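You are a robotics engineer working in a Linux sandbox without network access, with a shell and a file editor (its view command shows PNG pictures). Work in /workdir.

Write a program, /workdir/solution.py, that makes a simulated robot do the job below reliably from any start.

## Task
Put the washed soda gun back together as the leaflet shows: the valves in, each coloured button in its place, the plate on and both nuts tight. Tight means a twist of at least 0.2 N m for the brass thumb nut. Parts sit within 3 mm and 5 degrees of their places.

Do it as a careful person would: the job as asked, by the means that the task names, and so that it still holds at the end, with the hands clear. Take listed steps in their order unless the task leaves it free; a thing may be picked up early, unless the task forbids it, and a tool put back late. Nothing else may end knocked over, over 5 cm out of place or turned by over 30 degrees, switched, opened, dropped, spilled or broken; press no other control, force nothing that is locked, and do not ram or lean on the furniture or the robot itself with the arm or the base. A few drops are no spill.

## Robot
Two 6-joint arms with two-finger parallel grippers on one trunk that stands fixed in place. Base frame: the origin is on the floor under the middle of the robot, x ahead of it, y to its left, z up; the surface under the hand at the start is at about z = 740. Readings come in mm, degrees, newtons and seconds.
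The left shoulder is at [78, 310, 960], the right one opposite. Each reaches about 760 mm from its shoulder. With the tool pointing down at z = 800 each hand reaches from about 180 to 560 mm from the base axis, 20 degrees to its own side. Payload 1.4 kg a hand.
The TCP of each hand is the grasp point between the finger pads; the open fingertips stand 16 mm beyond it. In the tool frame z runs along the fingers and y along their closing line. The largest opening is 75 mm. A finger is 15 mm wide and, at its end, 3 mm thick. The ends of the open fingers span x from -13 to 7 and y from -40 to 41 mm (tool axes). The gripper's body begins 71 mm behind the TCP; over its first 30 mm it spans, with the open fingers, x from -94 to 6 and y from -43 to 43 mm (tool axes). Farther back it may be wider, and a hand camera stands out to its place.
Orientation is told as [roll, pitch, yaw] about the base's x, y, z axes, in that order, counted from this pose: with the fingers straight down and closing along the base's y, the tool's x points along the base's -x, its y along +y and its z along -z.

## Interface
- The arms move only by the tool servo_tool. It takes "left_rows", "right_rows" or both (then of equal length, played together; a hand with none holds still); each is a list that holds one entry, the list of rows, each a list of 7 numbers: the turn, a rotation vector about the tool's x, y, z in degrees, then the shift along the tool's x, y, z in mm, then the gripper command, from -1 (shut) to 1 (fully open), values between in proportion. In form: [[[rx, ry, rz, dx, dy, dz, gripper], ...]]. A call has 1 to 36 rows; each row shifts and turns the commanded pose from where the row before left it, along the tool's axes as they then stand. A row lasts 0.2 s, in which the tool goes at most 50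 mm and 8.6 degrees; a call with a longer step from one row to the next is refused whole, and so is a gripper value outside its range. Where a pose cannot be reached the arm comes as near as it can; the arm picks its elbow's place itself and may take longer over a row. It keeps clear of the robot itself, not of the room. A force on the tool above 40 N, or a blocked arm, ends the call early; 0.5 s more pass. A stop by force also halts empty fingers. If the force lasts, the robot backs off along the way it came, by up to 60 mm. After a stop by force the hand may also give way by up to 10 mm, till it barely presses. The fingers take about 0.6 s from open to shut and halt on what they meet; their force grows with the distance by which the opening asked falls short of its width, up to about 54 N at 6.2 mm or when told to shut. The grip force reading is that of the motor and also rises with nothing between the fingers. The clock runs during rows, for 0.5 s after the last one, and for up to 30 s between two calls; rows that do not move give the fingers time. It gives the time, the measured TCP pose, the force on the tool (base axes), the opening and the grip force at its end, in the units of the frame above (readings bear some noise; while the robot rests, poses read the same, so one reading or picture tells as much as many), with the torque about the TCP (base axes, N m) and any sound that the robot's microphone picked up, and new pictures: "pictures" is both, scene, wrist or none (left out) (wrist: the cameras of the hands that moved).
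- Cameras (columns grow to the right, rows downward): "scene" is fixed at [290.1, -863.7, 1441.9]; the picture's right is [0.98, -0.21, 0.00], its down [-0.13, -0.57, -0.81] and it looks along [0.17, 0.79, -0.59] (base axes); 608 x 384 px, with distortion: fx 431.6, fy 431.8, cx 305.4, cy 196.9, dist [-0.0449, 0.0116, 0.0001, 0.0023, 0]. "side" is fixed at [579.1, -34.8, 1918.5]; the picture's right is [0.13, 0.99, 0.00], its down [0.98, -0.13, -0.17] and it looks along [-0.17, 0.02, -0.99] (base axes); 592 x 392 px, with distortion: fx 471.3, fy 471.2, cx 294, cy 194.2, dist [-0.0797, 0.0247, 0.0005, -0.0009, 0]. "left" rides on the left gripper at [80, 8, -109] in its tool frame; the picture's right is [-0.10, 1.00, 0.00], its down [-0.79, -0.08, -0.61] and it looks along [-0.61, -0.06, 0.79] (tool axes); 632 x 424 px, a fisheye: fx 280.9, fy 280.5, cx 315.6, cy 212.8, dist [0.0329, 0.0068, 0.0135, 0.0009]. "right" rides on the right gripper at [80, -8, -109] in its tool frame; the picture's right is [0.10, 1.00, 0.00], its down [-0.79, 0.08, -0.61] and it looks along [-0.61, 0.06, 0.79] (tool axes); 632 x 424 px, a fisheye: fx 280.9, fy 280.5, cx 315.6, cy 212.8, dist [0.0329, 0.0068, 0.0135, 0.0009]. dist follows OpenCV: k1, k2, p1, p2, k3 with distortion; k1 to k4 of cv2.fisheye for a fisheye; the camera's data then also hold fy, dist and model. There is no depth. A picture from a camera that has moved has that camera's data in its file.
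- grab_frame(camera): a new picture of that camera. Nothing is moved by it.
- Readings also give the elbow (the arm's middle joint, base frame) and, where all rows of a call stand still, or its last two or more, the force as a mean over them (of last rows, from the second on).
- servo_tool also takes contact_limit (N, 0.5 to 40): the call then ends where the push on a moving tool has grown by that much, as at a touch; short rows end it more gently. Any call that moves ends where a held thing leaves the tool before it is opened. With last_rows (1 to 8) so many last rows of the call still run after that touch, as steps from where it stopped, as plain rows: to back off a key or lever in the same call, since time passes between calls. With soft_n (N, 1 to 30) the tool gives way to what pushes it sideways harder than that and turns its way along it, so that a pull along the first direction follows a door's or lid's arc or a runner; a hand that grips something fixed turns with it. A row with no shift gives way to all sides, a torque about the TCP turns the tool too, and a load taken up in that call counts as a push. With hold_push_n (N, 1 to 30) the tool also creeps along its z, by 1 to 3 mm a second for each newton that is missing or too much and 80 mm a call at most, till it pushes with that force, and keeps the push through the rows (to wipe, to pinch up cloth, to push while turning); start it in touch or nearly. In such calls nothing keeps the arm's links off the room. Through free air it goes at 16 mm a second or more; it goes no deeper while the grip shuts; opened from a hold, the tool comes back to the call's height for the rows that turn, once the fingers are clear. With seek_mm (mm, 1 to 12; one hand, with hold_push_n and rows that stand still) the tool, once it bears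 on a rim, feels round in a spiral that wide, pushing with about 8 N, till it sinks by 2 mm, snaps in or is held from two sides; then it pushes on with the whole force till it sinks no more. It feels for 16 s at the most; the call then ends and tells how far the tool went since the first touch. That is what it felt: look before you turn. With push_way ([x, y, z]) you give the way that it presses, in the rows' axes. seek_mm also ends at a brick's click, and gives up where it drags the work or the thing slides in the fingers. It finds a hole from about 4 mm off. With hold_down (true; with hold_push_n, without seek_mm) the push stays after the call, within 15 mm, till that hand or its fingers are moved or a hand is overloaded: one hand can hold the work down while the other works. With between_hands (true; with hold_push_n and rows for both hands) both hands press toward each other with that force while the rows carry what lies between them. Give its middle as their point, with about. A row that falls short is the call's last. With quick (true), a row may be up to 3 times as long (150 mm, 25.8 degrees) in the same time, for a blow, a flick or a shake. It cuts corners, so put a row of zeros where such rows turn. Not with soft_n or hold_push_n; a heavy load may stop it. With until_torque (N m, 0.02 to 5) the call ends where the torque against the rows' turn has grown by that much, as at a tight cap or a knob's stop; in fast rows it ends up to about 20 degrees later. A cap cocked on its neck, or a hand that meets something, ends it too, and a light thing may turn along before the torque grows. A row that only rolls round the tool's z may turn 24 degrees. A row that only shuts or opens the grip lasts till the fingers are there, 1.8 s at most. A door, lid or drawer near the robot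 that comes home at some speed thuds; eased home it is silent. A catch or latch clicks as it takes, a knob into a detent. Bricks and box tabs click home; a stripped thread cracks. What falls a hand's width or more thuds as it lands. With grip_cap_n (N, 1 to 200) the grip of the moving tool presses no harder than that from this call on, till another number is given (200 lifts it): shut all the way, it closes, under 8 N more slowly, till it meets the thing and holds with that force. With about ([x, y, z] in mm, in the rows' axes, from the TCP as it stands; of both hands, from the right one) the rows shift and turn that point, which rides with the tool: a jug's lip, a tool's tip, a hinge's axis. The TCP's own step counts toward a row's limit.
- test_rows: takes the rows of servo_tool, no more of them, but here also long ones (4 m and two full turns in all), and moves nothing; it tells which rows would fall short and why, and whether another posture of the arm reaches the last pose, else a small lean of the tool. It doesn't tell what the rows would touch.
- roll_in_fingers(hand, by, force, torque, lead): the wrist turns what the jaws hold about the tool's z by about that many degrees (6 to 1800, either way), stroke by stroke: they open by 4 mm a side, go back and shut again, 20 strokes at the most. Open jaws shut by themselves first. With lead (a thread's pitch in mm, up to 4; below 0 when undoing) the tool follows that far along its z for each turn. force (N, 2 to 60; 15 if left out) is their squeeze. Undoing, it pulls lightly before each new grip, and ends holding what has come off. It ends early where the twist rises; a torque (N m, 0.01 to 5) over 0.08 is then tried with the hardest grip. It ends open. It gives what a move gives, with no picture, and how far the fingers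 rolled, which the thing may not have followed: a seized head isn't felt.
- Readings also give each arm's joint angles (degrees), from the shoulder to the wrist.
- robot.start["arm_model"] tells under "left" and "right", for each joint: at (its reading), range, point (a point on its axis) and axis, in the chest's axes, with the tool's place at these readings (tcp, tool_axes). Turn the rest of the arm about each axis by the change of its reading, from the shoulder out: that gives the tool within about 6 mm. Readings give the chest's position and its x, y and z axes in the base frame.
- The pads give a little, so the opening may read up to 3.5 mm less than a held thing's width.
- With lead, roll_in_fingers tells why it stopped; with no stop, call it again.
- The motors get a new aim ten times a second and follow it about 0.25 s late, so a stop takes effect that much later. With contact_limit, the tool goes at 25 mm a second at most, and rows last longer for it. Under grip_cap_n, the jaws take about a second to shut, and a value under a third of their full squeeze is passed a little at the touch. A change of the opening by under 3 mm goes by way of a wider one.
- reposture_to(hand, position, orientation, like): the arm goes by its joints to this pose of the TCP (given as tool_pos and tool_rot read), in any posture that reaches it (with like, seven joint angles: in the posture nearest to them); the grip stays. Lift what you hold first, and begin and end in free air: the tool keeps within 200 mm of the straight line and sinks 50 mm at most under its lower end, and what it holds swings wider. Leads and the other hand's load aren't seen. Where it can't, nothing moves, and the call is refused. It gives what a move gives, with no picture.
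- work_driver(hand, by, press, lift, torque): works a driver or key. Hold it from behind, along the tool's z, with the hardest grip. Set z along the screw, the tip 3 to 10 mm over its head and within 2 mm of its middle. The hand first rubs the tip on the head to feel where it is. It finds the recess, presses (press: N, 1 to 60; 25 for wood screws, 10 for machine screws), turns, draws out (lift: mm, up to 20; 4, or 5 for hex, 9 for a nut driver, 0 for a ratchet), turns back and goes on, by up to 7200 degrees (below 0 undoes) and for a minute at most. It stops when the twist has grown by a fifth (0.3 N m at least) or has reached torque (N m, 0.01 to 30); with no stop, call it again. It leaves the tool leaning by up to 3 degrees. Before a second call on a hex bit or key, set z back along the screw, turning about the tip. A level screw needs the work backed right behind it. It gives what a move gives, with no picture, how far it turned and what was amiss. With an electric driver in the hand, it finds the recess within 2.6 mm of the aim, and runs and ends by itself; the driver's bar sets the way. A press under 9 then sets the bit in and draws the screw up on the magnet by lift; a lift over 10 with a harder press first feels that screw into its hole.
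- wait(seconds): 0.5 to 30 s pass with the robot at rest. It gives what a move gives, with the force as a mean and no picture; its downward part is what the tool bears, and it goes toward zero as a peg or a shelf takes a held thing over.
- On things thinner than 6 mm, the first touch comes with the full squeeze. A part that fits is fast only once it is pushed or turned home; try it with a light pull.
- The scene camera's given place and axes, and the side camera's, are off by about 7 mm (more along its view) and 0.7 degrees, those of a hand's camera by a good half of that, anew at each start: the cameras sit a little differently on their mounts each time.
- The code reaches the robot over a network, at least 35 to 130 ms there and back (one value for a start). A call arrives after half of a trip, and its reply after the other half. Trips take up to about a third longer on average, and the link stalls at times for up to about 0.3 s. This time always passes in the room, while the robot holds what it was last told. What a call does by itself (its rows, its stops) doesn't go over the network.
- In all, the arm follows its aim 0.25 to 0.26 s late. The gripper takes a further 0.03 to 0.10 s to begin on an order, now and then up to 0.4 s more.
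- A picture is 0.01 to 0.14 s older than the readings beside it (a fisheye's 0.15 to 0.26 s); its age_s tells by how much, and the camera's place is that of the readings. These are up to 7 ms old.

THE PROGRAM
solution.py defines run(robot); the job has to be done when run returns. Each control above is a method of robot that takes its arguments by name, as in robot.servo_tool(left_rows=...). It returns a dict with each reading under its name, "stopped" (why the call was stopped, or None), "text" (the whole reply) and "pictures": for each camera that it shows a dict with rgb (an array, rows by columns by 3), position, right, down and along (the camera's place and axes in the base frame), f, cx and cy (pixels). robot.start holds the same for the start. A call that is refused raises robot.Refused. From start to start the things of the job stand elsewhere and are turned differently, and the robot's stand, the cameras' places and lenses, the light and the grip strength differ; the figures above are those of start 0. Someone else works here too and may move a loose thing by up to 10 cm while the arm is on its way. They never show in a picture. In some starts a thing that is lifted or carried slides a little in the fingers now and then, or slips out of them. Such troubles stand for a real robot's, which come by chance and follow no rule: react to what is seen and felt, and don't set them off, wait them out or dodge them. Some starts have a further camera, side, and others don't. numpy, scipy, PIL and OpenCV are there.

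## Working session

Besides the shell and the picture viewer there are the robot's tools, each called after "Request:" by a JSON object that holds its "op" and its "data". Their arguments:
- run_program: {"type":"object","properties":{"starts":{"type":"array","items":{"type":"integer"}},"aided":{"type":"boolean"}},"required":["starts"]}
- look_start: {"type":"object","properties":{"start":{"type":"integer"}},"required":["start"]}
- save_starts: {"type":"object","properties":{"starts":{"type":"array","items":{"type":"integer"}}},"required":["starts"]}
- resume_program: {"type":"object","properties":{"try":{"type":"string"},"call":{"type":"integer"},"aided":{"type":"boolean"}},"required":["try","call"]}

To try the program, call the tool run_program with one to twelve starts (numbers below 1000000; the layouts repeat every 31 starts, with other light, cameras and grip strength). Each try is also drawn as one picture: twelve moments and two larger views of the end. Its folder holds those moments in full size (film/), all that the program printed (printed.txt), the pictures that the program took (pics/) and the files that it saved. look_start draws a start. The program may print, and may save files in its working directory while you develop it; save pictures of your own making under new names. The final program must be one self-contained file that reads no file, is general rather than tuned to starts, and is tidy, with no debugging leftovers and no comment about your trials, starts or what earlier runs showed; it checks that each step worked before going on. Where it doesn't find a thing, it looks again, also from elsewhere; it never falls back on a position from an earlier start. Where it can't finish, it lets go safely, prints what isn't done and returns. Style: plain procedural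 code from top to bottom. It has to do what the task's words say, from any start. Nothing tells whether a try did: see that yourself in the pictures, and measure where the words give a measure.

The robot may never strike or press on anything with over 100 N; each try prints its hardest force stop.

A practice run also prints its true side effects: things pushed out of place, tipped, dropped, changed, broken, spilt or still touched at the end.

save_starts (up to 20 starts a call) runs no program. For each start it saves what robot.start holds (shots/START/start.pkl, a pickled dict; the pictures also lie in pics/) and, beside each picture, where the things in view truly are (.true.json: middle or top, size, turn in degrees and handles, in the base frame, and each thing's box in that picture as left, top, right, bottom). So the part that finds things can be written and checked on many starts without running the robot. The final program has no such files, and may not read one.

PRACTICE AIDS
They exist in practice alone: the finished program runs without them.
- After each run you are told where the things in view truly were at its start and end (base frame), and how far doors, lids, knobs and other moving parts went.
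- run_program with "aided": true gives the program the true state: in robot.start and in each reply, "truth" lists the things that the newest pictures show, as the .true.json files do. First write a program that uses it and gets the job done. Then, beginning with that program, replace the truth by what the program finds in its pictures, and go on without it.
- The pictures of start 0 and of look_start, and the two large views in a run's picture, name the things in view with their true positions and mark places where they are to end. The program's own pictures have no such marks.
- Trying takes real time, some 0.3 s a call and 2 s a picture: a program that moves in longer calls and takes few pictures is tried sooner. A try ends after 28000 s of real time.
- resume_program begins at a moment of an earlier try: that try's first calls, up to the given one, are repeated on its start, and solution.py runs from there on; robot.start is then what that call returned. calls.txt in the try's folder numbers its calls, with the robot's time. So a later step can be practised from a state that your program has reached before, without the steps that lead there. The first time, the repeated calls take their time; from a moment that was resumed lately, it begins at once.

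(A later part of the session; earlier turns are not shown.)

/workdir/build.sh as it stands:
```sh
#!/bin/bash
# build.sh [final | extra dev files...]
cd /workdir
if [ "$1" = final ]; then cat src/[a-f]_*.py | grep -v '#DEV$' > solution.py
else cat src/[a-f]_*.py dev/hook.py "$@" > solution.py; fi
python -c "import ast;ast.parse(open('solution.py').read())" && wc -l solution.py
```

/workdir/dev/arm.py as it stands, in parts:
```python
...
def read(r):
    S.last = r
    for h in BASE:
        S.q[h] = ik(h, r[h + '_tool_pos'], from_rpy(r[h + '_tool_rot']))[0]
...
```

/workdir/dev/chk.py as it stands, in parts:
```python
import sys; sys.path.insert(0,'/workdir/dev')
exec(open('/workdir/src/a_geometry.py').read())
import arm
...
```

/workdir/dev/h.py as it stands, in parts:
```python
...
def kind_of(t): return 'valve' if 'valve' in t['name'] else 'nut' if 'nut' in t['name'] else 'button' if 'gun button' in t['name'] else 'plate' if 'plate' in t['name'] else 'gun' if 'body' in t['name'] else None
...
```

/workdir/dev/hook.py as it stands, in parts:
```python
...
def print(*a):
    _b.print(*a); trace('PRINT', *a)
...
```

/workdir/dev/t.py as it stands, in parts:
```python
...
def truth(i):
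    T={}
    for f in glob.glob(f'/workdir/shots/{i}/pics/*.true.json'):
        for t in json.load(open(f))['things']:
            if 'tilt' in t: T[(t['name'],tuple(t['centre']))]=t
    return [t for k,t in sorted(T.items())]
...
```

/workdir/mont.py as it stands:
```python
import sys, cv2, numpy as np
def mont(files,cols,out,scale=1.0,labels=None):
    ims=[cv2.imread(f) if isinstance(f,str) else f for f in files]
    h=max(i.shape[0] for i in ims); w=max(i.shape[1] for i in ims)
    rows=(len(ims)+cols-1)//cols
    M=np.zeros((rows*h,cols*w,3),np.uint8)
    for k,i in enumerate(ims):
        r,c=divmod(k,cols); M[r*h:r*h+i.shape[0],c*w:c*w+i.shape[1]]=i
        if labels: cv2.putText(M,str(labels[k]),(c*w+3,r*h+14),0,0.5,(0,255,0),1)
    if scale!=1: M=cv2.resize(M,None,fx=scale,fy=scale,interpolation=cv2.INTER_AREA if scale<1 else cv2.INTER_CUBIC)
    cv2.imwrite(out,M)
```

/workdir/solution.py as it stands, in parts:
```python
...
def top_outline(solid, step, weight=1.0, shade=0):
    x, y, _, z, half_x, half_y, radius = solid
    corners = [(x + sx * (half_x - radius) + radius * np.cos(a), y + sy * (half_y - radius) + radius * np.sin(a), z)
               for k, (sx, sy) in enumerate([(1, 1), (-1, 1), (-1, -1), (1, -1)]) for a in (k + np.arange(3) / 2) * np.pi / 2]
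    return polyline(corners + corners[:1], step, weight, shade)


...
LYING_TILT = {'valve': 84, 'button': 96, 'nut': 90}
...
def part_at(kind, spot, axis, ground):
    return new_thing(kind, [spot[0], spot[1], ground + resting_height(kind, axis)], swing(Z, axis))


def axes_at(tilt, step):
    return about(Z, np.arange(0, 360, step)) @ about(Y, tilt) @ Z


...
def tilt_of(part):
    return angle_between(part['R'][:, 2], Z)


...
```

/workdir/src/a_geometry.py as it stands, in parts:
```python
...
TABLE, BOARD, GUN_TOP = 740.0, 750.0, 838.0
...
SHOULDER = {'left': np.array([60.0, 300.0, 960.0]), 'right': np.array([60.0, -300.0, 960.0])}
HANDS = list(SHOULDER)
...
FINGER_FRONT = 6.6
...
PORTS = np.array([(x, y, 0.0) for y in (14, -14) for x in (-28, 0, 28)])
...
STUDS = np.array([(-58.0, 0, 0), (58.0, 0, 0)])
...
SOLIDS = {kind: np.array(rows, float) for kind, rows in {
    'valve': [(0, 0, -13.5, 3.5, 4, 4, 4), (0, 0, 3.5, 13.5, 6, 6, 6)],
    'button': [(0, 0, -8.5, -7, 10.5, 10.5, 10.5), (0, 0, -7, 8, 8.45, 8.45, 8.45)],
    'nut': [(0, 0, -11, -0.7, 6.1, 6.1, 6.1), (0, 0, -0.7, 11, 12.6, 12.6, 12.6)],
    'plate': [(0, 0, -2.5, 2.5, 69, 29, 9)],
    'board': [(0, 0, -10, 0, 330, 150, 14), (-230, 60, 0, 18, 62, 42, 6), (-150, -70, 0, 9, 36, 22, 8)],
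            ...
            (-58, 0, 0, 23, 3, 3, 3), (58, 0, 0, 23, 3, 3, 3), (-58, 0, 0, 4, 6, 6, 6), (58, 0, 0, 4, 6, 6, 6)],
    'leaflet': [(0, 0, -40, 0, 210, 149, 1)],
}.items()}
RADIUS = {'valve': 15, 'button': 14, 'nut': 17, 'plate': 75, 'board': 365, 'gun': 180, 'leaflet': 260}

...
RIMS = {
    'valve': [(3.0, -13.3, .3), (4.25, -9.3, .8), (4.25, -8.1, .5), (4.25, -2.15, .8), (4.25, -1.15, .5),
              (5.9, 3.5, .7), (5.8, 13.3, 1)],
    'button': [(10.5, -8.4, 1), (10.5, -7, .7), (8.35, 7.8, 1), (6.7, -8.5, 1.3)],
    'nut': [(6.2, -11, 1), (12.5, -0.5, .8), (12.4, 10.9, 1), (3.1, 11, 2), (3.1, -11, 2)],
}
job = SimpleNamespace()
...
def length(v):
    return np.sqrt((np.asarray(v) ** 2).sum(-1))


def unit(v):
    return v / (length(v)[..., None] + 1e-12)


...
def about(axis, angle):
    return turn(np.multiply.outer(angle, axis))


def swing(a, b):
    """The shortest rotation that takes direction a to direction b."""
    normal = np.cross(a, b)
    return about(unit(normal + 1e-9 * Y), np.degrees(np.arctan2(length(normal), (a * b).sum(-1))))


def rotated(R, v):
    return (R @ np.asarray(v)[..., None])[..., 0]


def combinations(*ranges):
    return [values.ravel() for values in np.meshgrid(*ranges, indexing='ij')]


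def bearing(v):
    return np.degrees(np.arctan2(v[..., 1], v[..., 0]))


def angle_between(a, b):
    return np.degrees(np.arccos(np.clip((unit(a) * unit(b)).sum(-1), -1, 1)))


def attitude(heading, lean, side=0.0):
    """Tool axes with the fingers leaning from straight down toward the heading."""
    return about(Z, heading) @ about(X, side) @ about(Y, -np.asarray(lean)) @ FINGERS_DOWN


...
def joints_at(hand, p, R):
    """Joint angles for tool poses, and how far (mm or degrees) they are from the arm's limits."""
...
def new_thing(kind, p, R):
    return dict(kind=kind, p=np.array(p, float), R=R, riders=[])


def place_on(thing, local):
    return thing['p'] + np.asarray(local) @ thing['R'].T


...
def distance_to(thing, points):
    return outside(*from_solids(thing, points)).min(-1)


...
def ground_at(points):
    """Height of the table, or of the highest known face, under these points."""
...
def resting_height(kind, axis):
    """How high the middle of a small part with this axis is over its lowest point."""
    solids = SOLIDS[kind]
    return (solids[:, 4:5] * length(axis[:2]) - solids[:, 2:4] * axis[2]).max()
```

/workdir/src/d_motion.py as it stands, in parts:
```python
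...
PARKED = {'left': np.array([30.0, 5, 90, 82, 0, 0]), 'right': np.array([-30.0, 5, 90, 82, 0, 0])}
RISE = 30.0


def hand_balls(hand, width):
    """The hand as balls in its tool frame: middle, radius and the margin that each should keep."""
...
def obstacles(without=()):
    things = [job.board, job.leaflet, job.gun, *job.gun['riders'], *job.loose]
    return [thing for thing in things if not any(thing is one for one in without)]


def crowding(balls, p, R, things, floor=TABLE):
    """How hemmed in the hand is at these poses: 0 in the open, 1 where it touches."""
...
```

```bash
cd /workdir
python - <<'E'
f='src/a_geometry.py'; s=open(f).read()
s=s.replace("""    'leaflet': [(0, 0, -40, 0, 210, 149, 1)],
""","""    'leaflet': [(0, 0, -40, 0, 210, 149, 1)],
    'robot': [(0, 0, -900, -25, 152, 440, 5), (60, 300, -100, 130, 85, 85, 85), (60, -300, -100, 130, 85, 85, 85)],
""")
s=s.replace("'leaflet': 260}","'leaflet': 260, 'robot': 520}")
open(f,'w').write(s)
f='src/d_motion.py'; s=open(f).read()
s=s.replace("things = [job.board, job.leaflet,","things = [ROBOT, job.board, job.leaflet,")
s=s.replace("RISE = 30.0\n","ROBOT = new_thing('robot', 900 * Z, np.eye(3))\nRISE = 30.0\n")
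open(f,'w').write(s)
E
cat > src/e_plan.py <<'E'


# ---------------------------------------------------------------- planning grips

# Where each thing is gripped: height on its axis, how far the fingertips pass that, and its width there.
HOLDS = {'valve': (9.5, 3.5, 12), 'button': (3, 5, 17), 'nut': (5, 6, 25), 'plate': (0, 4, 58)}
FLANGE_HOLD, STUD_HOLD = (-7.7, 5, 21), (16, 8, 6)
# Height of each part's middle over the gun's top when it is put on, and how far it slides in on the way there.
SEATS = {'valve': (-1, 14.5), 'button': (11, 10), 'plate': (6.5, 19), 'nut': (26, 8)}
# How far from upright each part may be let go and still stand.
STEADY = {'valve': 3, 'button': 18, 'nut': 7, 'plate': 3}
LEANS = np.arange(-40, 51, 5.0)


def pad_point(lean, depth):
    """The point amid the pads that is this much higher than their lowest corner."""
    down = about(Y, lean) @ Z
    tip = np.multiply.outer(1.5 + lean / 10, X) + 16.5 * Z
    lowest = np.maximum(down @ [FINGER_FRONT, 0, 16.5], down @ [-3.5, 0, 16.5])
    return tip + (lowest - (tip * down).sum(-1) - depth)[..., None] * down


def pose_costs(hand, p, R, width, things):
    """How awkward each of these poses is to come down to; infinite where it cannot be done."""
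    room = np.minimum(joints_at(hand, p, R)[1], joints_at(hand, p + RISE * Z, R)[1])
    costs, fine = np.full(len(p), np.inf), np.flatnonzero(room > 2)
    balls = hand_balls(hand, width)
    for rise in (0, RISE / 2, RISE):
        crowd = crowding(balls, p[fine] + rise * Z, R[fine], things)
        costs[fine] = np.where(crowd < 0.72, (costs[fine] if rise else 8 / room[fine]) + crowd ** 2, np.inf)
        fine = fine[crowd < 0.72]
    return costs


def grip_poses(part, heading, lean):
    """For hands that point these ways: the tool's poses, the part's axis once the jaws have squared it, and its width."""
    kind, R = part['kind'], attitude(heading, lean)
    height, depth, width = FLANGE_HOLD if kind == 'button' and tilt_of(part) > 135 else HOLDS[kind]
    axis = part['R'][:, 2] @ R
    endwise = np.abs(axis[..., 1:2]) > 0.8
    contact = part['p'] + height * part['R'][:, 2] * ~endwise
    depth = np.minimum(depth, contact[..., 2] - ground_at(part['p']) - 1.8) if kind != 'plate' else depth
    squared = unit(axis * np.where(endwise, Y, X + Z))
    width = np.where(endwise[..., 0], np.ptp(SOLIDS[kind][:, 2:4]), width)
    return contact - rotated(R, pad_point(lean, depth)), R, squared, width


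def ways_to_hold(hand, part, things):
    """All grips that this hand can take on a loose part, the handiest first."""
    plate = part['kind'] == 'plate'
    heading, lean = combinations(bearing(part['R'][:, 0 if plate else 2]) + np.arange(0, 360, 180 if plate else 10), LEANS)
    p, R, axis, width = grip_poses(part, heading, lean)
    askew = angle_between(rotated(R, axis), part['R'][:, 2])
    opening = np.minimum(width + 12 + askew / 2, 75)
    costs = np.full(len(p), np.inf)
    for wide in np.unique(np.ceil(opening[askew < 22] / 4) * 4):
        alike = (askew < 22) & (np.ceil(opening / 4) * 4 == wide)
        costs[alike] = pose_costs(hand, p[alike], R[alike], wide, things)
    costs += (askew / 12) ** 2 + (joints_at(hand, p, R)[0][:, 5] / 90) ** 2 + np.abs(axis[:, 1])
    return [dict(hand=hand, heading=heading[k], lean=lean[k], p=p[k], R=R[k], axis=axis[k], width=width[k],
                 opening=opening[k], middle=(part['p'] - p[k]) @ R[k], cost=costs[k])
            for k in np.argsort(costs) if costs[k] < np.inf]


def distinct_grips(part):
    """The handiest grip of each hand for each way in which the part can sit in the fingers."""
    grips = {}
    for hand in HANDS:
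        for grip in ways_to_hold(hand, part, obstacles([part])):
            along = grip['R'][:, 0] @ part['R'][:, 2] > 0 and tilt_of(part) > 15
            grips.setdefault((hand, grip['lean'], along, round(grip['axis'][1])), grip)
    return list(grips.values())


def seat_of(kind, local):
    return new_thing(kind, place_on(job.gun, local + SEATS[kind][0] * Z), job.gun['R'])


def ways_to_seat(grip, part, seat):
    """Tool axes that bring a gripped part to its seat on the gun, with their costs."""
    lean = np.degrees(np.arctan2(-grip['axis'][0], -grip['axis'][2]))
    if abs(grip['axis'][1]) > 0.5 or not -20 <= lean <= 32:
        return np.eye(3)[None], np.array([np.inf])
    R = seat['R'] @ attitude(np.arange(0, 360, 180 if part['kind'] == 'plate' else 10), lean)
    p = seat['p'] - R @ grip['middle']
    costs = pose_costs(grip['hand'], p, R, grip['width'] + 5, obstacles([part]))
    return R, costs + ((lean - 8) / 14) ** 2 + (joints_at(grip['hand'], p, R)[0][:, 5] / 90) ** 2


def plan_seating(part, seat):
    """The best way to take a part straight to its seat, as its cost, the grip and the tool's axes there."""
    best = np.inf, None, None
    for grip in distinct_grips(part):
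        R, costs = ways_to_seat(grip, part, seat)
        if grip['cost'] + costs.min() < best[0]:
            best = grip['cost'] + costs.min(), grip, R[costs.argmin()]
    return best


def from_shoulders(points):
    return np.array([length((points - SHOULDER[hand])[..., :2]) for hand in HANDS])


def free_spots(part, shunned):
    """Places to set a part down, with their costs: flat, in the open and near a hand that also reaches the gun."""
    x, y = combinations(np.arange(300, 520, 20.0), np.arange(-420, 420, 20.0))
    spots, size = np.c_[x, y, 0 * x + 780], RADIUS[part['kind']]
    grounds = np.array([ground_at(spots + (size + 12) * way) for way in axes_at(90, 45)])
    spots[:, 2] = ground_at(spots)
    gaps = [distance_to(one, spots + 10 * Z) for one in job.loose if one is not part]
    gaps += [distance_to(gun, spots + 10 * Z) - 45 for gun in [job.gun, *shunned]]
    gap = np.min(gaps, axis=0) - size
    reach = np.maximum(from_shoulders(spots) - 430, 0) + np.maximum(330 - from_shoulders(spots), 0)
    reach += 2 * np.maximum(from_shoulders(job.gun['p']) - 530, 0)[:, None] * (not shunned)
    costs = (reach.min(0) / 40) ** 2 + np.maximum(70 - gap, 0) / 20 + np.maximum(360 - x, 0) / 30 + 2 * (spots[:, 2] < BOARD - 3)
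    fine = (np.abs(grounds - spots[:, 2]).max(0) < 1) & (spots[:, 2] < BOARD + 3) & (gap > 15)
    fine &= ((spots - job.board['p']) @ job.board['R'])[:, 1] > -150
    return spots[fine], costs[fine]


def ways_to_set_down(grip, part, upright, spots, spot_costs):
    """Ways to set a gripped part down on its foot or its side: cost, grip, tool axes and the part as it is left."""
    kind, hand = part['kind'], grip['hand']
    tilts = angle_between(attitude(0, LEANS) @ grip['axis'], Z)
    amiss = tilts / STEADY[kind] if upright else np.abs(tilts - LYING_TILT[kind]) / 28
    merit = amiss + (LEANS / 70) ** 2
    if amiss[merit.argmin()] > 1:
        return []
    handy = np.argsort(spot_costs + np.maximum(from_shoulders(spots)[HANDS.index(hand)] - 430, 0) / 40)[:60:3]
    k, heading = combinations(handy, np.arange(-120, 121, 20))
    R = attitude(heading, LEANS[merit.argmin()] + 0 * heading)
    axes = R @ grip['axis']
    middles = spots[k] + resting_height(kind, axes[0]) * Z
    p = middles - R @ grip['middle']
    costs = pose_costs(hand, p + Z, R, grip['width'] + 14, obstacles([part]))
    costs += grip['cost'] + merit.min() + spot_costs[k] + (joints_at(hand, p, R)[0][:, 5] / 90) ** 2
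    return [(costs[i], grip, R[i], new_thing(kind, middles[i], swing(Z, axes[i])))
            for i in np.argsort(costs)[:8] if costs[i] < np.inf]


def plan_relay(part, shunned=(), may_lay=True):
    """The best way to stand a part on a free spot or, failing that, to lay it there so that it can then be stood up."""
    spots, grips = free_spots(part, shunned), sorted(distinct_grips(part), key=lambda grip: grip['cost'] + abs(grip['lean']) / 40)
    for upright in (True, False)[:1 + (may_lay and part is not job.plate)]:
        ways = []
        for grip in grips:
            ways += ways_to_set_down(grip, part, upright, *spots) if len(ways) < 40 else []
        for way in sorted(ways, key=lambda way: way[0])[:10]:
            if upright:
                return way
            laid, was = way[3], dict(part)
            part.update(part_at(laid['kind'], laid['p'], about(Z, bearing(laid['R'][:, 2])) @ axes_at(LYING_TILT[laid['kind']], 360)[0],
                                ground_at(laid['p'])))
            onward = plan_relay(part, shunned, False)
            part.update(was)
            if onward:
                return way
    return None


# ---------------------------------------------------------------- planning where the gun goes
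# The gun is too heavy to carry. Eased up by one stud it trails after the hand like a cart; places
# and directions on the table are complex numbers here.

TRAIL = {0: 140.0, 1: -70.0}


def flat(points):
    return points[..., 0] + 1j * points[..., 1]


def gap_to_gun(centre, way, points):
    """How far points on the table are from the gun's foot, for each of its poses."""
    local = (points - centre[..., None]) / way[..., None]
    return np.hypot(np.maximum(np.abs(local.real - 25) - 123, 0), np.maximum(np.abs(local.imag) - 45, 0))


def trailed(stud, pulls):
    """The gun's places and directions after each 10 mm by which a stud is drawn these ways."""
    start, end = flat(place_on(job.gun, [STUDS[stud], TRAIL[stud] * X]))
    centres, ways = [], []
    for step in range(25):
        head = start + 10 * step * pulls
        way = (end - head) / np.abs(end - head) * np.sign(TRAIL[stud])
        end = head + way * (TRAIL[stud] - STUDS[stud, 0])
        centres, ways = centres + [head - way * STUDS[stud, 0]], ways + [way]
    return np.array(centres), np.array(ways)


def corridors(part):
    """Some ways to a part as if the gun were not there, each as the low balls of the hand: places and radii."""
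    grips = [grip for hand in HANDS for grip in ways_to_hold(hand, part, obstacles([part, job.gun, *job.gun['riders']]))]
    found = []
    for grip in grips[::len(grips) // 12 + 1]:
        balls = hand_balls(grip['hand'], grip['opening'])[::-1]
        balls = np.vstack([balls[:13], balls[13::6]])
        low = place_on(grip, balls[:, :3])[:, 2] - balls[:, 3] < GUN_TOP + 25
        found.append((flat(place_on(grip, balls[low, :3])), balls[low, 3]))
    return found


def gun_costs(centre, way, ways_in, plate_hands):
    """How unhandy the gun is at these poses for the hands, and how many of the ways to each part it bars."""
    reach = np.array([np.abs(centre - flat(SHOULDER[hand])) for hand in HANDS])
    main = reach[[hand in plate_hands for hand in HANDS]].min(0)
    cost = np.maximum(main - 480, 0) / 12 + np.maximum(main - 510, 0) / 3 + np.maximum(reach.max(0) - 500, 0) / 30
    corners = centre[..., None] + way[..., None] * np.array([-98 + 45j, -98 - 45j, 148 + 45j, 148 - 45j])
    on_board = (corners - flat(job.board['p'])) / flat(job.board['R'][:, 0])
    cost += 0.5 * (on_board.imag.max(-1) > 160) + 9 * (on_board.imag.min(-1) < -150) + np.maximum(420 - centre.real, 0) / 10
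    barred = [np.all([(gap_to_gun(centre, way, places) - radii).min(-1) < 10 for places, radii in ways], axis=0) | (centre == 0)
              if ways else centre != centre for ways in ways_in]
    return cost, np.stack(barred, -1)


def grips_on_stud(stud, shift):
    """The best hand and tool axes to draw a stud this far, with their cost."""
    heading, lean = combinations(np.arange(-90, 91, 15), np.arange(10, 51, 10.0))
    R, best = attitude(heading, lean), (np.inf, None, None)
    p = place_on(job.gun, STUDS[stud] + STUD_HOLD[0] * Z) - rotated(R, pad_point(lean, STUD_HOLD[1]))
    for hand in HANDS:
        costs = pose_costs(hand, p, R, 22, obstacles()) + (lean / 30) ** 2 + (joints_at(hand, p, R)[0][:, 5] / 50) ** 2
        costs[np.minimum(joints_at(hand, p + shift, R)[1], joints_at(hand, p + 2 * RISE * Z, R)[1]) < 8] = np.inf
        best = (costs.min(), hand, (heading[costs.argmin()], lean[costs.argmin()])) if costs.min() < best[0] else best
    return best


def plan_drag(insist=False):
    """The pull that makes the gun handiest, if one is worth it: stud, shift, the gun's poses and the parts in its way."""
    parts = [part for part in job.loose if part is not job.plate]
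    ways_in = [corridors(part) for part in parts]
    plate_hands = [hand for hand in HANDS if any(job.plate is one for one in job.loose)
                   and ways_to_hold(hand, job.plate, [ROBOT, job.board])] or HANDS
    fixed = [place_on(job.board, top_outline(solid, 15)[:, :3]) for solid in SOLIDS['board'][1:]]
    fixed += [place_on(part, top_outline(SOLIDS['plate'][0], 15)[:, :3]) for part in job.loose if part is job.plate]
    pulls, options = np.exp(1j * np.radians(np.arange(0, 360, 15))), []
    for stud in (0, 1):
        centre, way = trailed(stud, pulls)
        cost, barred = gun_costs(centre, way, ways_in, plate_hands)
        gaps = gap_to_gun(centre, way, flat(np.array([part['p'] for part in parts]))) - [RADIUS[part['kind']] for part in parts]
        swept = np.logical_or.accumulate(gaps < np.minimum(gaps[0, 0] - 3, 15))
        now = cost[0, 0] + 8 * barred[0, 0].sum()
        cost += 8 * (barred & ~swept).sum(-1) + 0.7 * swept.sum(-1) + 1.5 + 0.7 * stud + np.arange(25)[:, None] / 25
        gaps = gap_to_gun(centre, way, flat(np.vstack(fixed)))
        cost[np.logical_or.accumulate((gaps < np.minimum(gaps[0, 0] - 1, 18)).any(-1)) | (swept & barred[0, 0]).any(-1)] = np.inf
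        cost[:2] = cost[:, (pulls / way[0]).real * np.sign(TRAIL[stud]) > 0.3] = np.inf
        options += [(cost[k, i], stud, 10 * k * np.array([pulls[i].real, pulls[i].imag, 0]), centre[:k + 1, i], way[:k + 1, i], swept[k, i])
                    for k, i in zip(*np.nonzero(cost < now + 3 * insist))]
    trace('gun cost', now, 'barred', barred[0, 0].sum(), 'options', len(options))  #DEV
    for cost, stud, shift, centres, ways, swept in sorted(options, key=lambda option: option[0])[:150]:
        if grips_on_stud(stud, shift)[0] < np.inf:
            poses = [new_thing('gun', [c.real, c.imag, GUN_TOP], about(Z, np.angle(w, deg=True))) for c, w in zip(centres, ways)]
            trace('drag', cost, stud, shift, 'to', poses[-1]['p'], bearing(poses[-1]['R'][:, 0]), 'blockers', swept.sum())  #DEV
            return stud, shift, poses[::-2], [part for part, hit in zip(parts, swept) if hit]
    return None
E
cat > dev/p2.py <<'E'
from h import *
VERB='-v' in sys.argv
def trace(*a):
    if VERB: print('   ',*[round(float(x),1) if isinstance(x,(float,np.floating)) else x for x in a])
def world(s):
    T=tt.truth(s); pl=[t for t in T if 'plate' in t['name']][0]; y=pl['yaw']; y=y if y<0 else y-180; R=about(Z,y)
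    job.plate=new_thing('plate',np.r_[pl['centre'][:2],761.5],R); job.board=new_thing('board',job.plate['p']+R@[150,70,-11.5],R)
    g=[t for t in T if 'body' in t['name']][0]; job.gun=new_thing('gun',np.r_[g['centre'][:2],837]+about(Z,g['yaw'])@[-26,0,0],about(Z,g['yaw']))
    job.leaflet=new_thing('leaflet',place_on(job.board,[330,265,122]),R@about(X,61)); job.loose=[job.plate]; rng=np.random.default_rng(s)
    for t in T:
        k=kind_of(t)
        if k in RIMS:
            p=np.array(t['centre'],float); ax=about(Z,rng.uniform(0,360))@about(Y,t['tilt'])@Z
            job.loose.append(part_at(k,p,ax,750 if t['foot_top_z'][0]>748 else 740))
def apply(part,way):
    cost,grip,R,laid=way; up=tilt_of(laid)<30
    trace('relay',part['kind'],part['p'].round(),'t',round(tilt_of(part)),grip['hand'],grip['heading']%360,grip['lean'],'->',laid['p'].round(),round(tilt_of(laid)),cost)
    if part is job.plate: part.update(p=laid['p'],R=about(Z,bearing(R[:,0])))
    else: part.update(part_at(part['kind'],laid['p'],Z if up else about(Z,bearing(laid['R'][:,2]))@about(Y,LYING_TILT[part['kind']])@Z,ground_at(laid['p'])))
    return up
if __name__=='__main__':
  for s in [int(a) for a in sys.argv[1:] if a!='-v'] or range(31):
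    world(s); t0=time.time(); relays=0; drags=[]; fails=[]; leans=[]
    for k in range(4):
        d=plan_drag()
        if not d: break
        stud,shift,poses,blockers=d
        for part in blockers:
            for i in range(2):
                w=plan_relay(part,poses); relays+=1
                if not w: fails.append(('blocker',part['kind'],part['p'].round())); break
                if apply(part,w): break
        job.gun=poses[0]; job.gun['p'][2]=837; drags.append((stud,int(length(shift)),len(blockers)))
    for kind,seats in (('valve',PORTS),('button',PORTS),('plate',[0*X]),('nut',STUDS)):
        for loc in seats:
            seat=seat_of(kind,loc); C=[p for p in job.loose if p['kind']==kind]
            if not C: continue
            part=min(C,key=lambda p:from_shoulders(p['p']).min()+3*tilt_of(p))
            for i in range(4):
                cost,grip,R=plan_seating(part,seat)
                if grip: leans.append('%s%d'%(grip['hand'][0],grip['lean'])+('!%d'%cost if cost>6 else '')); break
                w=plan_relay(part); relays+=1
                if not w: break
                apply(part,w)
            if not grip: fails.append((kind,part['p'].round().tolist(),round(tilt_of(part)),round(bearing(part['R'][:,2]))))
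            job.loose=[p for p in job.loose if p is not part]; part.update(p=seat['p'],R=seat['R']); job.gun['riders'].append(part)
    print(s,'%.0fs'%(time.time()-t0),'drags',drags,'gun',job.gun['p'][:2].round(),round(bearing(job.gun['R'][:,0])),'relays',relays,' '.join(leans),'FAIL' if fails else '',*fails,flush=True)
E
cd dev; python p2.py -v 0 3
```

```text
Traceback (most recent call last):
  File "/workdir/dev/p2.py", line 25, in <module>
    d=plan_drag()
  File "/workdir/src/e_plan.py", line 248, in plan_drag
    trace('gun cost', now, 'barred', barred[0, 0].sum(), 'options', len(options))  #DEV
    ^^^^^
NameError: name 'trace' is not defined. Did you mean: 'travel'? Or did you forget to import 'trace'?
```

```bash
cd /workdir/dev; cat >> h.py <<'E'
VERB='-v' in sys.argv
def trace(*a):
    if VERB: print('   ',*[round(float(x),2) if isinstance(x,(float,np.floating)) else x for x in a])
E
sed -i '2,4d' p2.py; python p2.py -v 0 3
```

```text
    gun cost 10.61 barred 1 options 38
    drag 4.32 1 [ -70.   -121.24    0.  ] to [437.21 -35.52 838.  ] -109.34 blockers 2
    relay button [401.  66. 758.] t 0 left 0.0 25.0 -> [420. 360. 758.] 0 0.58
    relay nut [ 373. -156.  761.] t 0 right 20.0 10.0 -> [ 380. -400.  751.] 0 2.3
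    gun cost 0.16 barred 0 options 0
0 20s drags [(1, 140, 2)] gun [437. -36.] -109 relays 3 r15 r10 l20 l15 l20 r15 r10 l20 r10 r10 r10 l15 r20 l20 FAIL ('valve', [573.0, 410.0, 746.0], 83, -23)
    gun cost 40.26 barred 1 options 158
    drag 7.98 1 [-110.   -190.53    0.  ] to [ 498.73 -116.6   838.  ] -114.15 blockers 2
    relay nut [ 481. -161.  761.] t 0 right 20.0 15.0 -> [ 420. -400.  751.] 0 2.33
    relay button [ 434. -165.  758.] t 0 right 20.0 15.0 -> [420.  60. 758.] 0 2.37
    gun cost 3.5 barred 0 options 0
    relay valve [534. 212. 764.] t 0 left 350.0 20.0 -> [400.   0. 763.] 0 3.09
    relay valve [515. 138. 764.] t 0 left 340.0 20.0 -> [400.   0. 763.] 0 3.09
    relay valve [694.  98. 754.] t 0 left 340.0 45.0 -> [400.   0. 763.] 0 3.85
    relay button [ 619. -302.  750.] t 95 right 6.03 45.0 -> [400. -20. 760.] 10 5.07
    relay button [ 335. -162.  748.] t 180 right 50.0 -15.0 -> [400.  20. 761.] 115 3.92
    relay button [400.  20. 760.] t 96 left 40.0 -30.0 -> [400.  20. 761.] 16 4.91
3 21s drags [(1, 219, 2)] gun [ 499. -117.] -114 relays 9 r20 r10 r10 r20 l30 r10 r15 r15 r15 r20 r10 r10 r20 r10 FAIL ('plate', [450.0, 205.0, 762.0], 0, 0)
```

```bash
cd /workdir; python - <<'E'
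f='src/e_plan.py'; s=open(f).read()
old=s[s.index('def ways_to_set_down'):s.index('# ---------------------------------------------------------------- planning where the gun goes')]
new='''def can_be_raised(middles, axes):
    """Tells for lying parts whether a hand can take them so that they stand up when it leans the other way."""
    headings = bearing(axes)
    poses = [(attitude(headings + 180, 48), middles), (attitude(headings, -40), middles)]
    return np.any([(joints_at(hand, p, R)[1] > 15) & (p + 150 * R[..., 0] - 100 * R[..., 2])[:, 0].__gt__(190)
                   for hand in HANDS for R, p in poses], axis=0)


def way_to_set_down(grip, part, upright, spots, spot_costs):
    """How to set a gripped part down on its foot or its side: cost, grip, tool axes and the part as it is left."""
    kind, hand = part['kind'], grip['hand']
    tilts = angle_between(attitude(0, LEANS) @ grip['axis'], Z)
    amiss = tilts / STEADY[kind] if upright else np.abs(tilts - LYING_TILT[kind]) / 28
    merit = 2 * amiss + (LEANS / 70) ** 2
    if amiss[merit.argmin()] > 1:
        return np.inf, None
    handy = np.argsort(spot_costs + np.maximum(from_shoulders(spots)[HANDS.index(hand)] - 430, 0) / 40)[:80:3]
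    k, heading = combinations(handy, np.arange(-120, 121, 20))
    R = attitude(heading, LEANS[merit.argmin()] + 0 * heading)
    axes = R @ grip['axis']
    middles = spots[k] + resting_height(kind, axes[0]) * Z
    p = middles - R @ grip['middle']
    costs = pose_costs(hand, p + Z, R, grip['width'] + 14, obstacles([part]))
    costs += grip['cost'] + merit.min() + spot_costs[k] + (joints_at(hand, p, R)[0][:, 5] / 90) ** 2
    costs += 0 if upright else np.where(can_be_raised(middles, axes), 0, 20 if tilt_of(part) > 135 else np.inf)
    best = costs.argmin()
    return costs[best], (grip, R[best], new_thing(kind, middles[best], swing(Z, axes[best])))


def plan_relay(part, shunned=()):
    """The best way to stand a part on a free spot or, failing that, to lay it there so that it can then be stood up."""
    spots, best = free_spots(part, shunned), (np.inf, None)
    grips = sorted(distinct_grips(part), key=lambda grip: grip['cost']) if len(spots[0]) else []
    for upright in (True, False) if tilt_of(part) > 15 else (True,):
        for grip in grips:
            if grip['cost'] < best[0]:
                best = min(best, way_to_set_down(grip, part, upright, *spots), key=lambda way: way[0])
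        if best[1]:
            trace('relay cost', best[0])  #DEV
            break
    return best[1]


'''
new=new.replace('''    headings = bearing(axes)
    poses = [(attitude(headings + 180, 48), middles), (attitude(headings, -40), middles)]
    return np.any([(joints_at(hand, p, R)[1] > 15) & (p + 150 * R[..., 0] - 100 * R[..., 2])[:, 0].__gt__(190)
                   for hand in HANDS for R, p in poses], axis=0)
''','''    both = attitude(bearing(axes) + 180, 48), attitude(bearing(axes), -40)
    return np.any([(joints_at(hand, middles, R)[1] > 20) & (crowding(hand_balls(hand, 40), middles, R, [ROBOT, job.gun], 0) < 0.3)
                   for hand in HANDS for R in both], axis=0)
''')
s=s.replace(old,new)
s=s.replace("""    fine &= ((spots - job.board['p']) @ job.board['R'])[:, 1] > -150
""","""    fine &= (((spots - job.board['p']) @ job.board['R'])[:, 1] > -150) & (distance_to(job.board, spots) < 60)
""")
s=s.replace("""                   and ways_to_hold(hand, job.plate, [ROBOT, job.board])] or HANDS""","""                   and any(0 <= grip['lean'] <= 25 for grip in ways_to_hold(hand, job.plate, [ROBOT, job.board]))] or HANDS""")
s=s.replace(" | (centre == 0)\n","\n")
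open(f,'w').write(s)
f='dev/p2.py'; s=open(f).read()
s=s.replace("cost,grip,R,laid=way","grip,R,laid=way").replace(",cost)\n",")\n")
open(f,'w').write(s)
E
cd dev; (python p2.py $(seq 0 15) > /tmp/a.txt 2>&1 &  python p2.py $(seq 16 30) > /tmp/b.txt 2>&1; wait); cat /tmp/a.txt /tmp/b.txt
```

```text
0 64s drags [(1, 140, 3)] gun [417. -17.] -119 relays 7 r15 l15 l15 l15 l20 r10 r10 l15 r10 r10 r10 l10 l10 r10 FAIL ('valve', [360.0, 340.0, 756.0], 84, -60)
1 22s drags [(0, 140, 2)] gun [446. -15.] 61 relays 3 r10 r10 l10 l20 l20 r15 l15 r10 r15 r10 r15 l30 l15 r10 r20 
2 20s drags [(1, 180, 4)] gun [439.  42.] -123 relays 4 l10 l10 l20 l25 l25 l25 l10 r20 l10 r20 r15 r15 l5 l30 r10 
3 29s drags [(1, 120, 3), (0, 20, 0)] gun [494.  40.] -125 relays 9 l20 l20 l20 l15 l30 l15 r30 r25 l20 r30 r25 l15 l20 r15 FAIL ('plate', [450.0, 205.0, 762.0], 0, 0)
4 18s drags [(1, 210, 3)] gun [428.  -7.] -157 relays 4 r15 l15 l10 l10 l10 r15 r10 r10 r15 r15 l10 r20 l10 FAIL ('button', [707.0, -93.0, 748.0], 180, 0)
5 18s drags [(1, 100, 0)] gun [477. -81.] -112 relays 2 r15 r10 l30 l25 l25 l25 r15 r10 r10 r15 r10 l25 r15 r20 r10 
6 15s drags [(1, 180, 1)] gun [442.  15.] 170 relays 2 l15 l10 l25 l25 l30 l10 r15 r10 r10 r20 r15 r20 l10 r25 l10 
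7 24s drags [(0, 150, 1)] gun [431.  -1.] 10 relays 2 l10 l10 r15 l10 l15 r10 r10 r15 r10 r10 r15 l10 r10 r20 
8 26s drags [(1, 140, 2)] gun [449. -53.] -127 relays 4 l20 l20 l25 r10 l15 l25 r15 r10 r10 r15 r20 l20 r25 r20 r10 
9 35s drags [(1, 190, 5)] gun [428.  32.] -134 relays 5 l10 l10 r10 r20 l10 r10 l10 l10 r10 r20 r15 r10 l5 r25 r10 
10 31s drags [(0, 130, 3)] gun [439.  24.] 7 relays 5 l10 r15 l15 r10 l20 l25 r10 l10 r20 r10 r20 r30 l10 r10 r25 
11 24s drags [(0, 170, 1)] gun [435. -50.] 60 relays 1 l15 l15 r10 l20 r10 l20 l15 r15 r10 r5 r10 r10 r30 r10 r15 
12 27s drags [(0, 140, 2)] gun [429. -41.] 18 relays 2 l10 r10 r10 l15 l20 l20 r10 r10 r10 r10 l20 r10 r20 r10 r15 
13 33s drags [(1, 120, 3)] gun [464. -11.] -141 relays 8 r20 r15 l20 r20 l15 l25 r20 r15 r10 r20 r15 r10 l20 r25 l15 
14 26s drags [(1, 120, 2)] gun [426.  38.] -116 relays 2 l10 l10 l10 l10 l15 l20 l10 l10 r10 r20 r15 r10 l5 l20 r10 
15 21s drags [(1, 120, 2)] gun [463. -41.] -124 relays 2 l20 l25 r10 l15 l15 l20 r15 r15 r10 r15 r15 r30 r25 r25 r10 
16 22s drags [(0, 90, 0)] gun [433.  67.] -48 relays 0 l10 l15 l10 l10 l10 l10 r20 l10 l10 r15 r15 r15 l15 r20 l15 
17 19s drags [(1, 70, 0)] gun [450. -52.] -114 relays 1 r15 r10 l25 l15 l15 r30 r15 r10 r10 r20 r30 r10 r15 r20 r5 
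18 21s drags [(1, 50, 1)] gun [456. -37.] -110 relays 1 r15 r10 l25 l20 l20 l25 r15 r-20 r10 r15 r10 r20 r10 l15 r10 
19 27s drags [(0, 170, 4)] gun [437.  -4.] 8 relays 4 l10 l10 l15 l15 l15 l20 r10 r15 r15 r10 r10 r30 l10 r10 r20 
20 25s drags [(0, 140, 4)] gun [433.  28.] 52 relays 5 r10 l10 l10 l25 l25 l30 r10 l10 l10 r10 r15 r20 l10 l10 r25 
21 25s drags [(1, 120, 4)] gun [500. -91.] -130 relays 10 r20 r15 r10 l30 l30 r20 r15 r10 r15 r20 r30 r20 r25 FAIL ('valve', [677.0, 72.0, 746.0], 83, 71) ('nut', [724.0, -44.0, 751.0], 0, 0)
22 24s drags [(1, 110, 4)] gun [421. -61.] -137 relays 4 r10 l20 r10 l15 l15 l20 r0 r10 l20 r10 r10 r10 r5 r15 r20 
23 16s drags [(0, 150, 0)] gun [449.   8.] 92 relays 0 r10 l10 l10 l20 l15 l10 l-5 r10 r15 r15 r15 l10 l10 r10 r20 
24 35s drags [(0, 170, 3)] gun [430.  34.] -10 relays 5 l10 l10 l15 r30 l30 l30 r15 r15 l10 r10 r20 l15 l10 r10 r25 
25 25s drags [(0, 240, 2), (1, 100, 0)] gun [479.   6.] 36 relays 6 l15 l15 l15 l20 l20 l20 l15 r20 r25 r15 r20 r25 l20 r10 r30 
26 19s drags [(1, 110, 1)] gun [446.   7.] -116 relays 8 l15 l15 l15 l20 l10 l10 l15 r15 r10 r20 r20 l10 l10 r25 l15 
27 26s drags [(0, 130, 3)] gun [ 499. -114.] 52 relays 5 r25 l30 r15 r10 r10 r10 r10 r15 r10 r10 r15 r10 r10 r20 FAIL ('valve', [638.0, 87.0, 746.0], 83, 145)
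28 22s drags [(1, 60, 0)] gun [453.  38.] -117 relays 3 l10 l10 l15 l15 r30 r10 l15 r20 l25 r20 r15 r15 r20 r30 r15 
29 22s drags [(1, 179, 4)] gun [469. -39.] 121 relays 5 l25 r10 l15 r20 l20 l15 r20 l20 l15 l25 l20 l15 l20 l30 l25 
30 26s drags [(1, 130, 4)] gun [474. -58.] -176 relays 4 l30 l25 r20 l25 l20 l20 l30 r10 r10 r15 r15 r15 r25 r20 l30 
```

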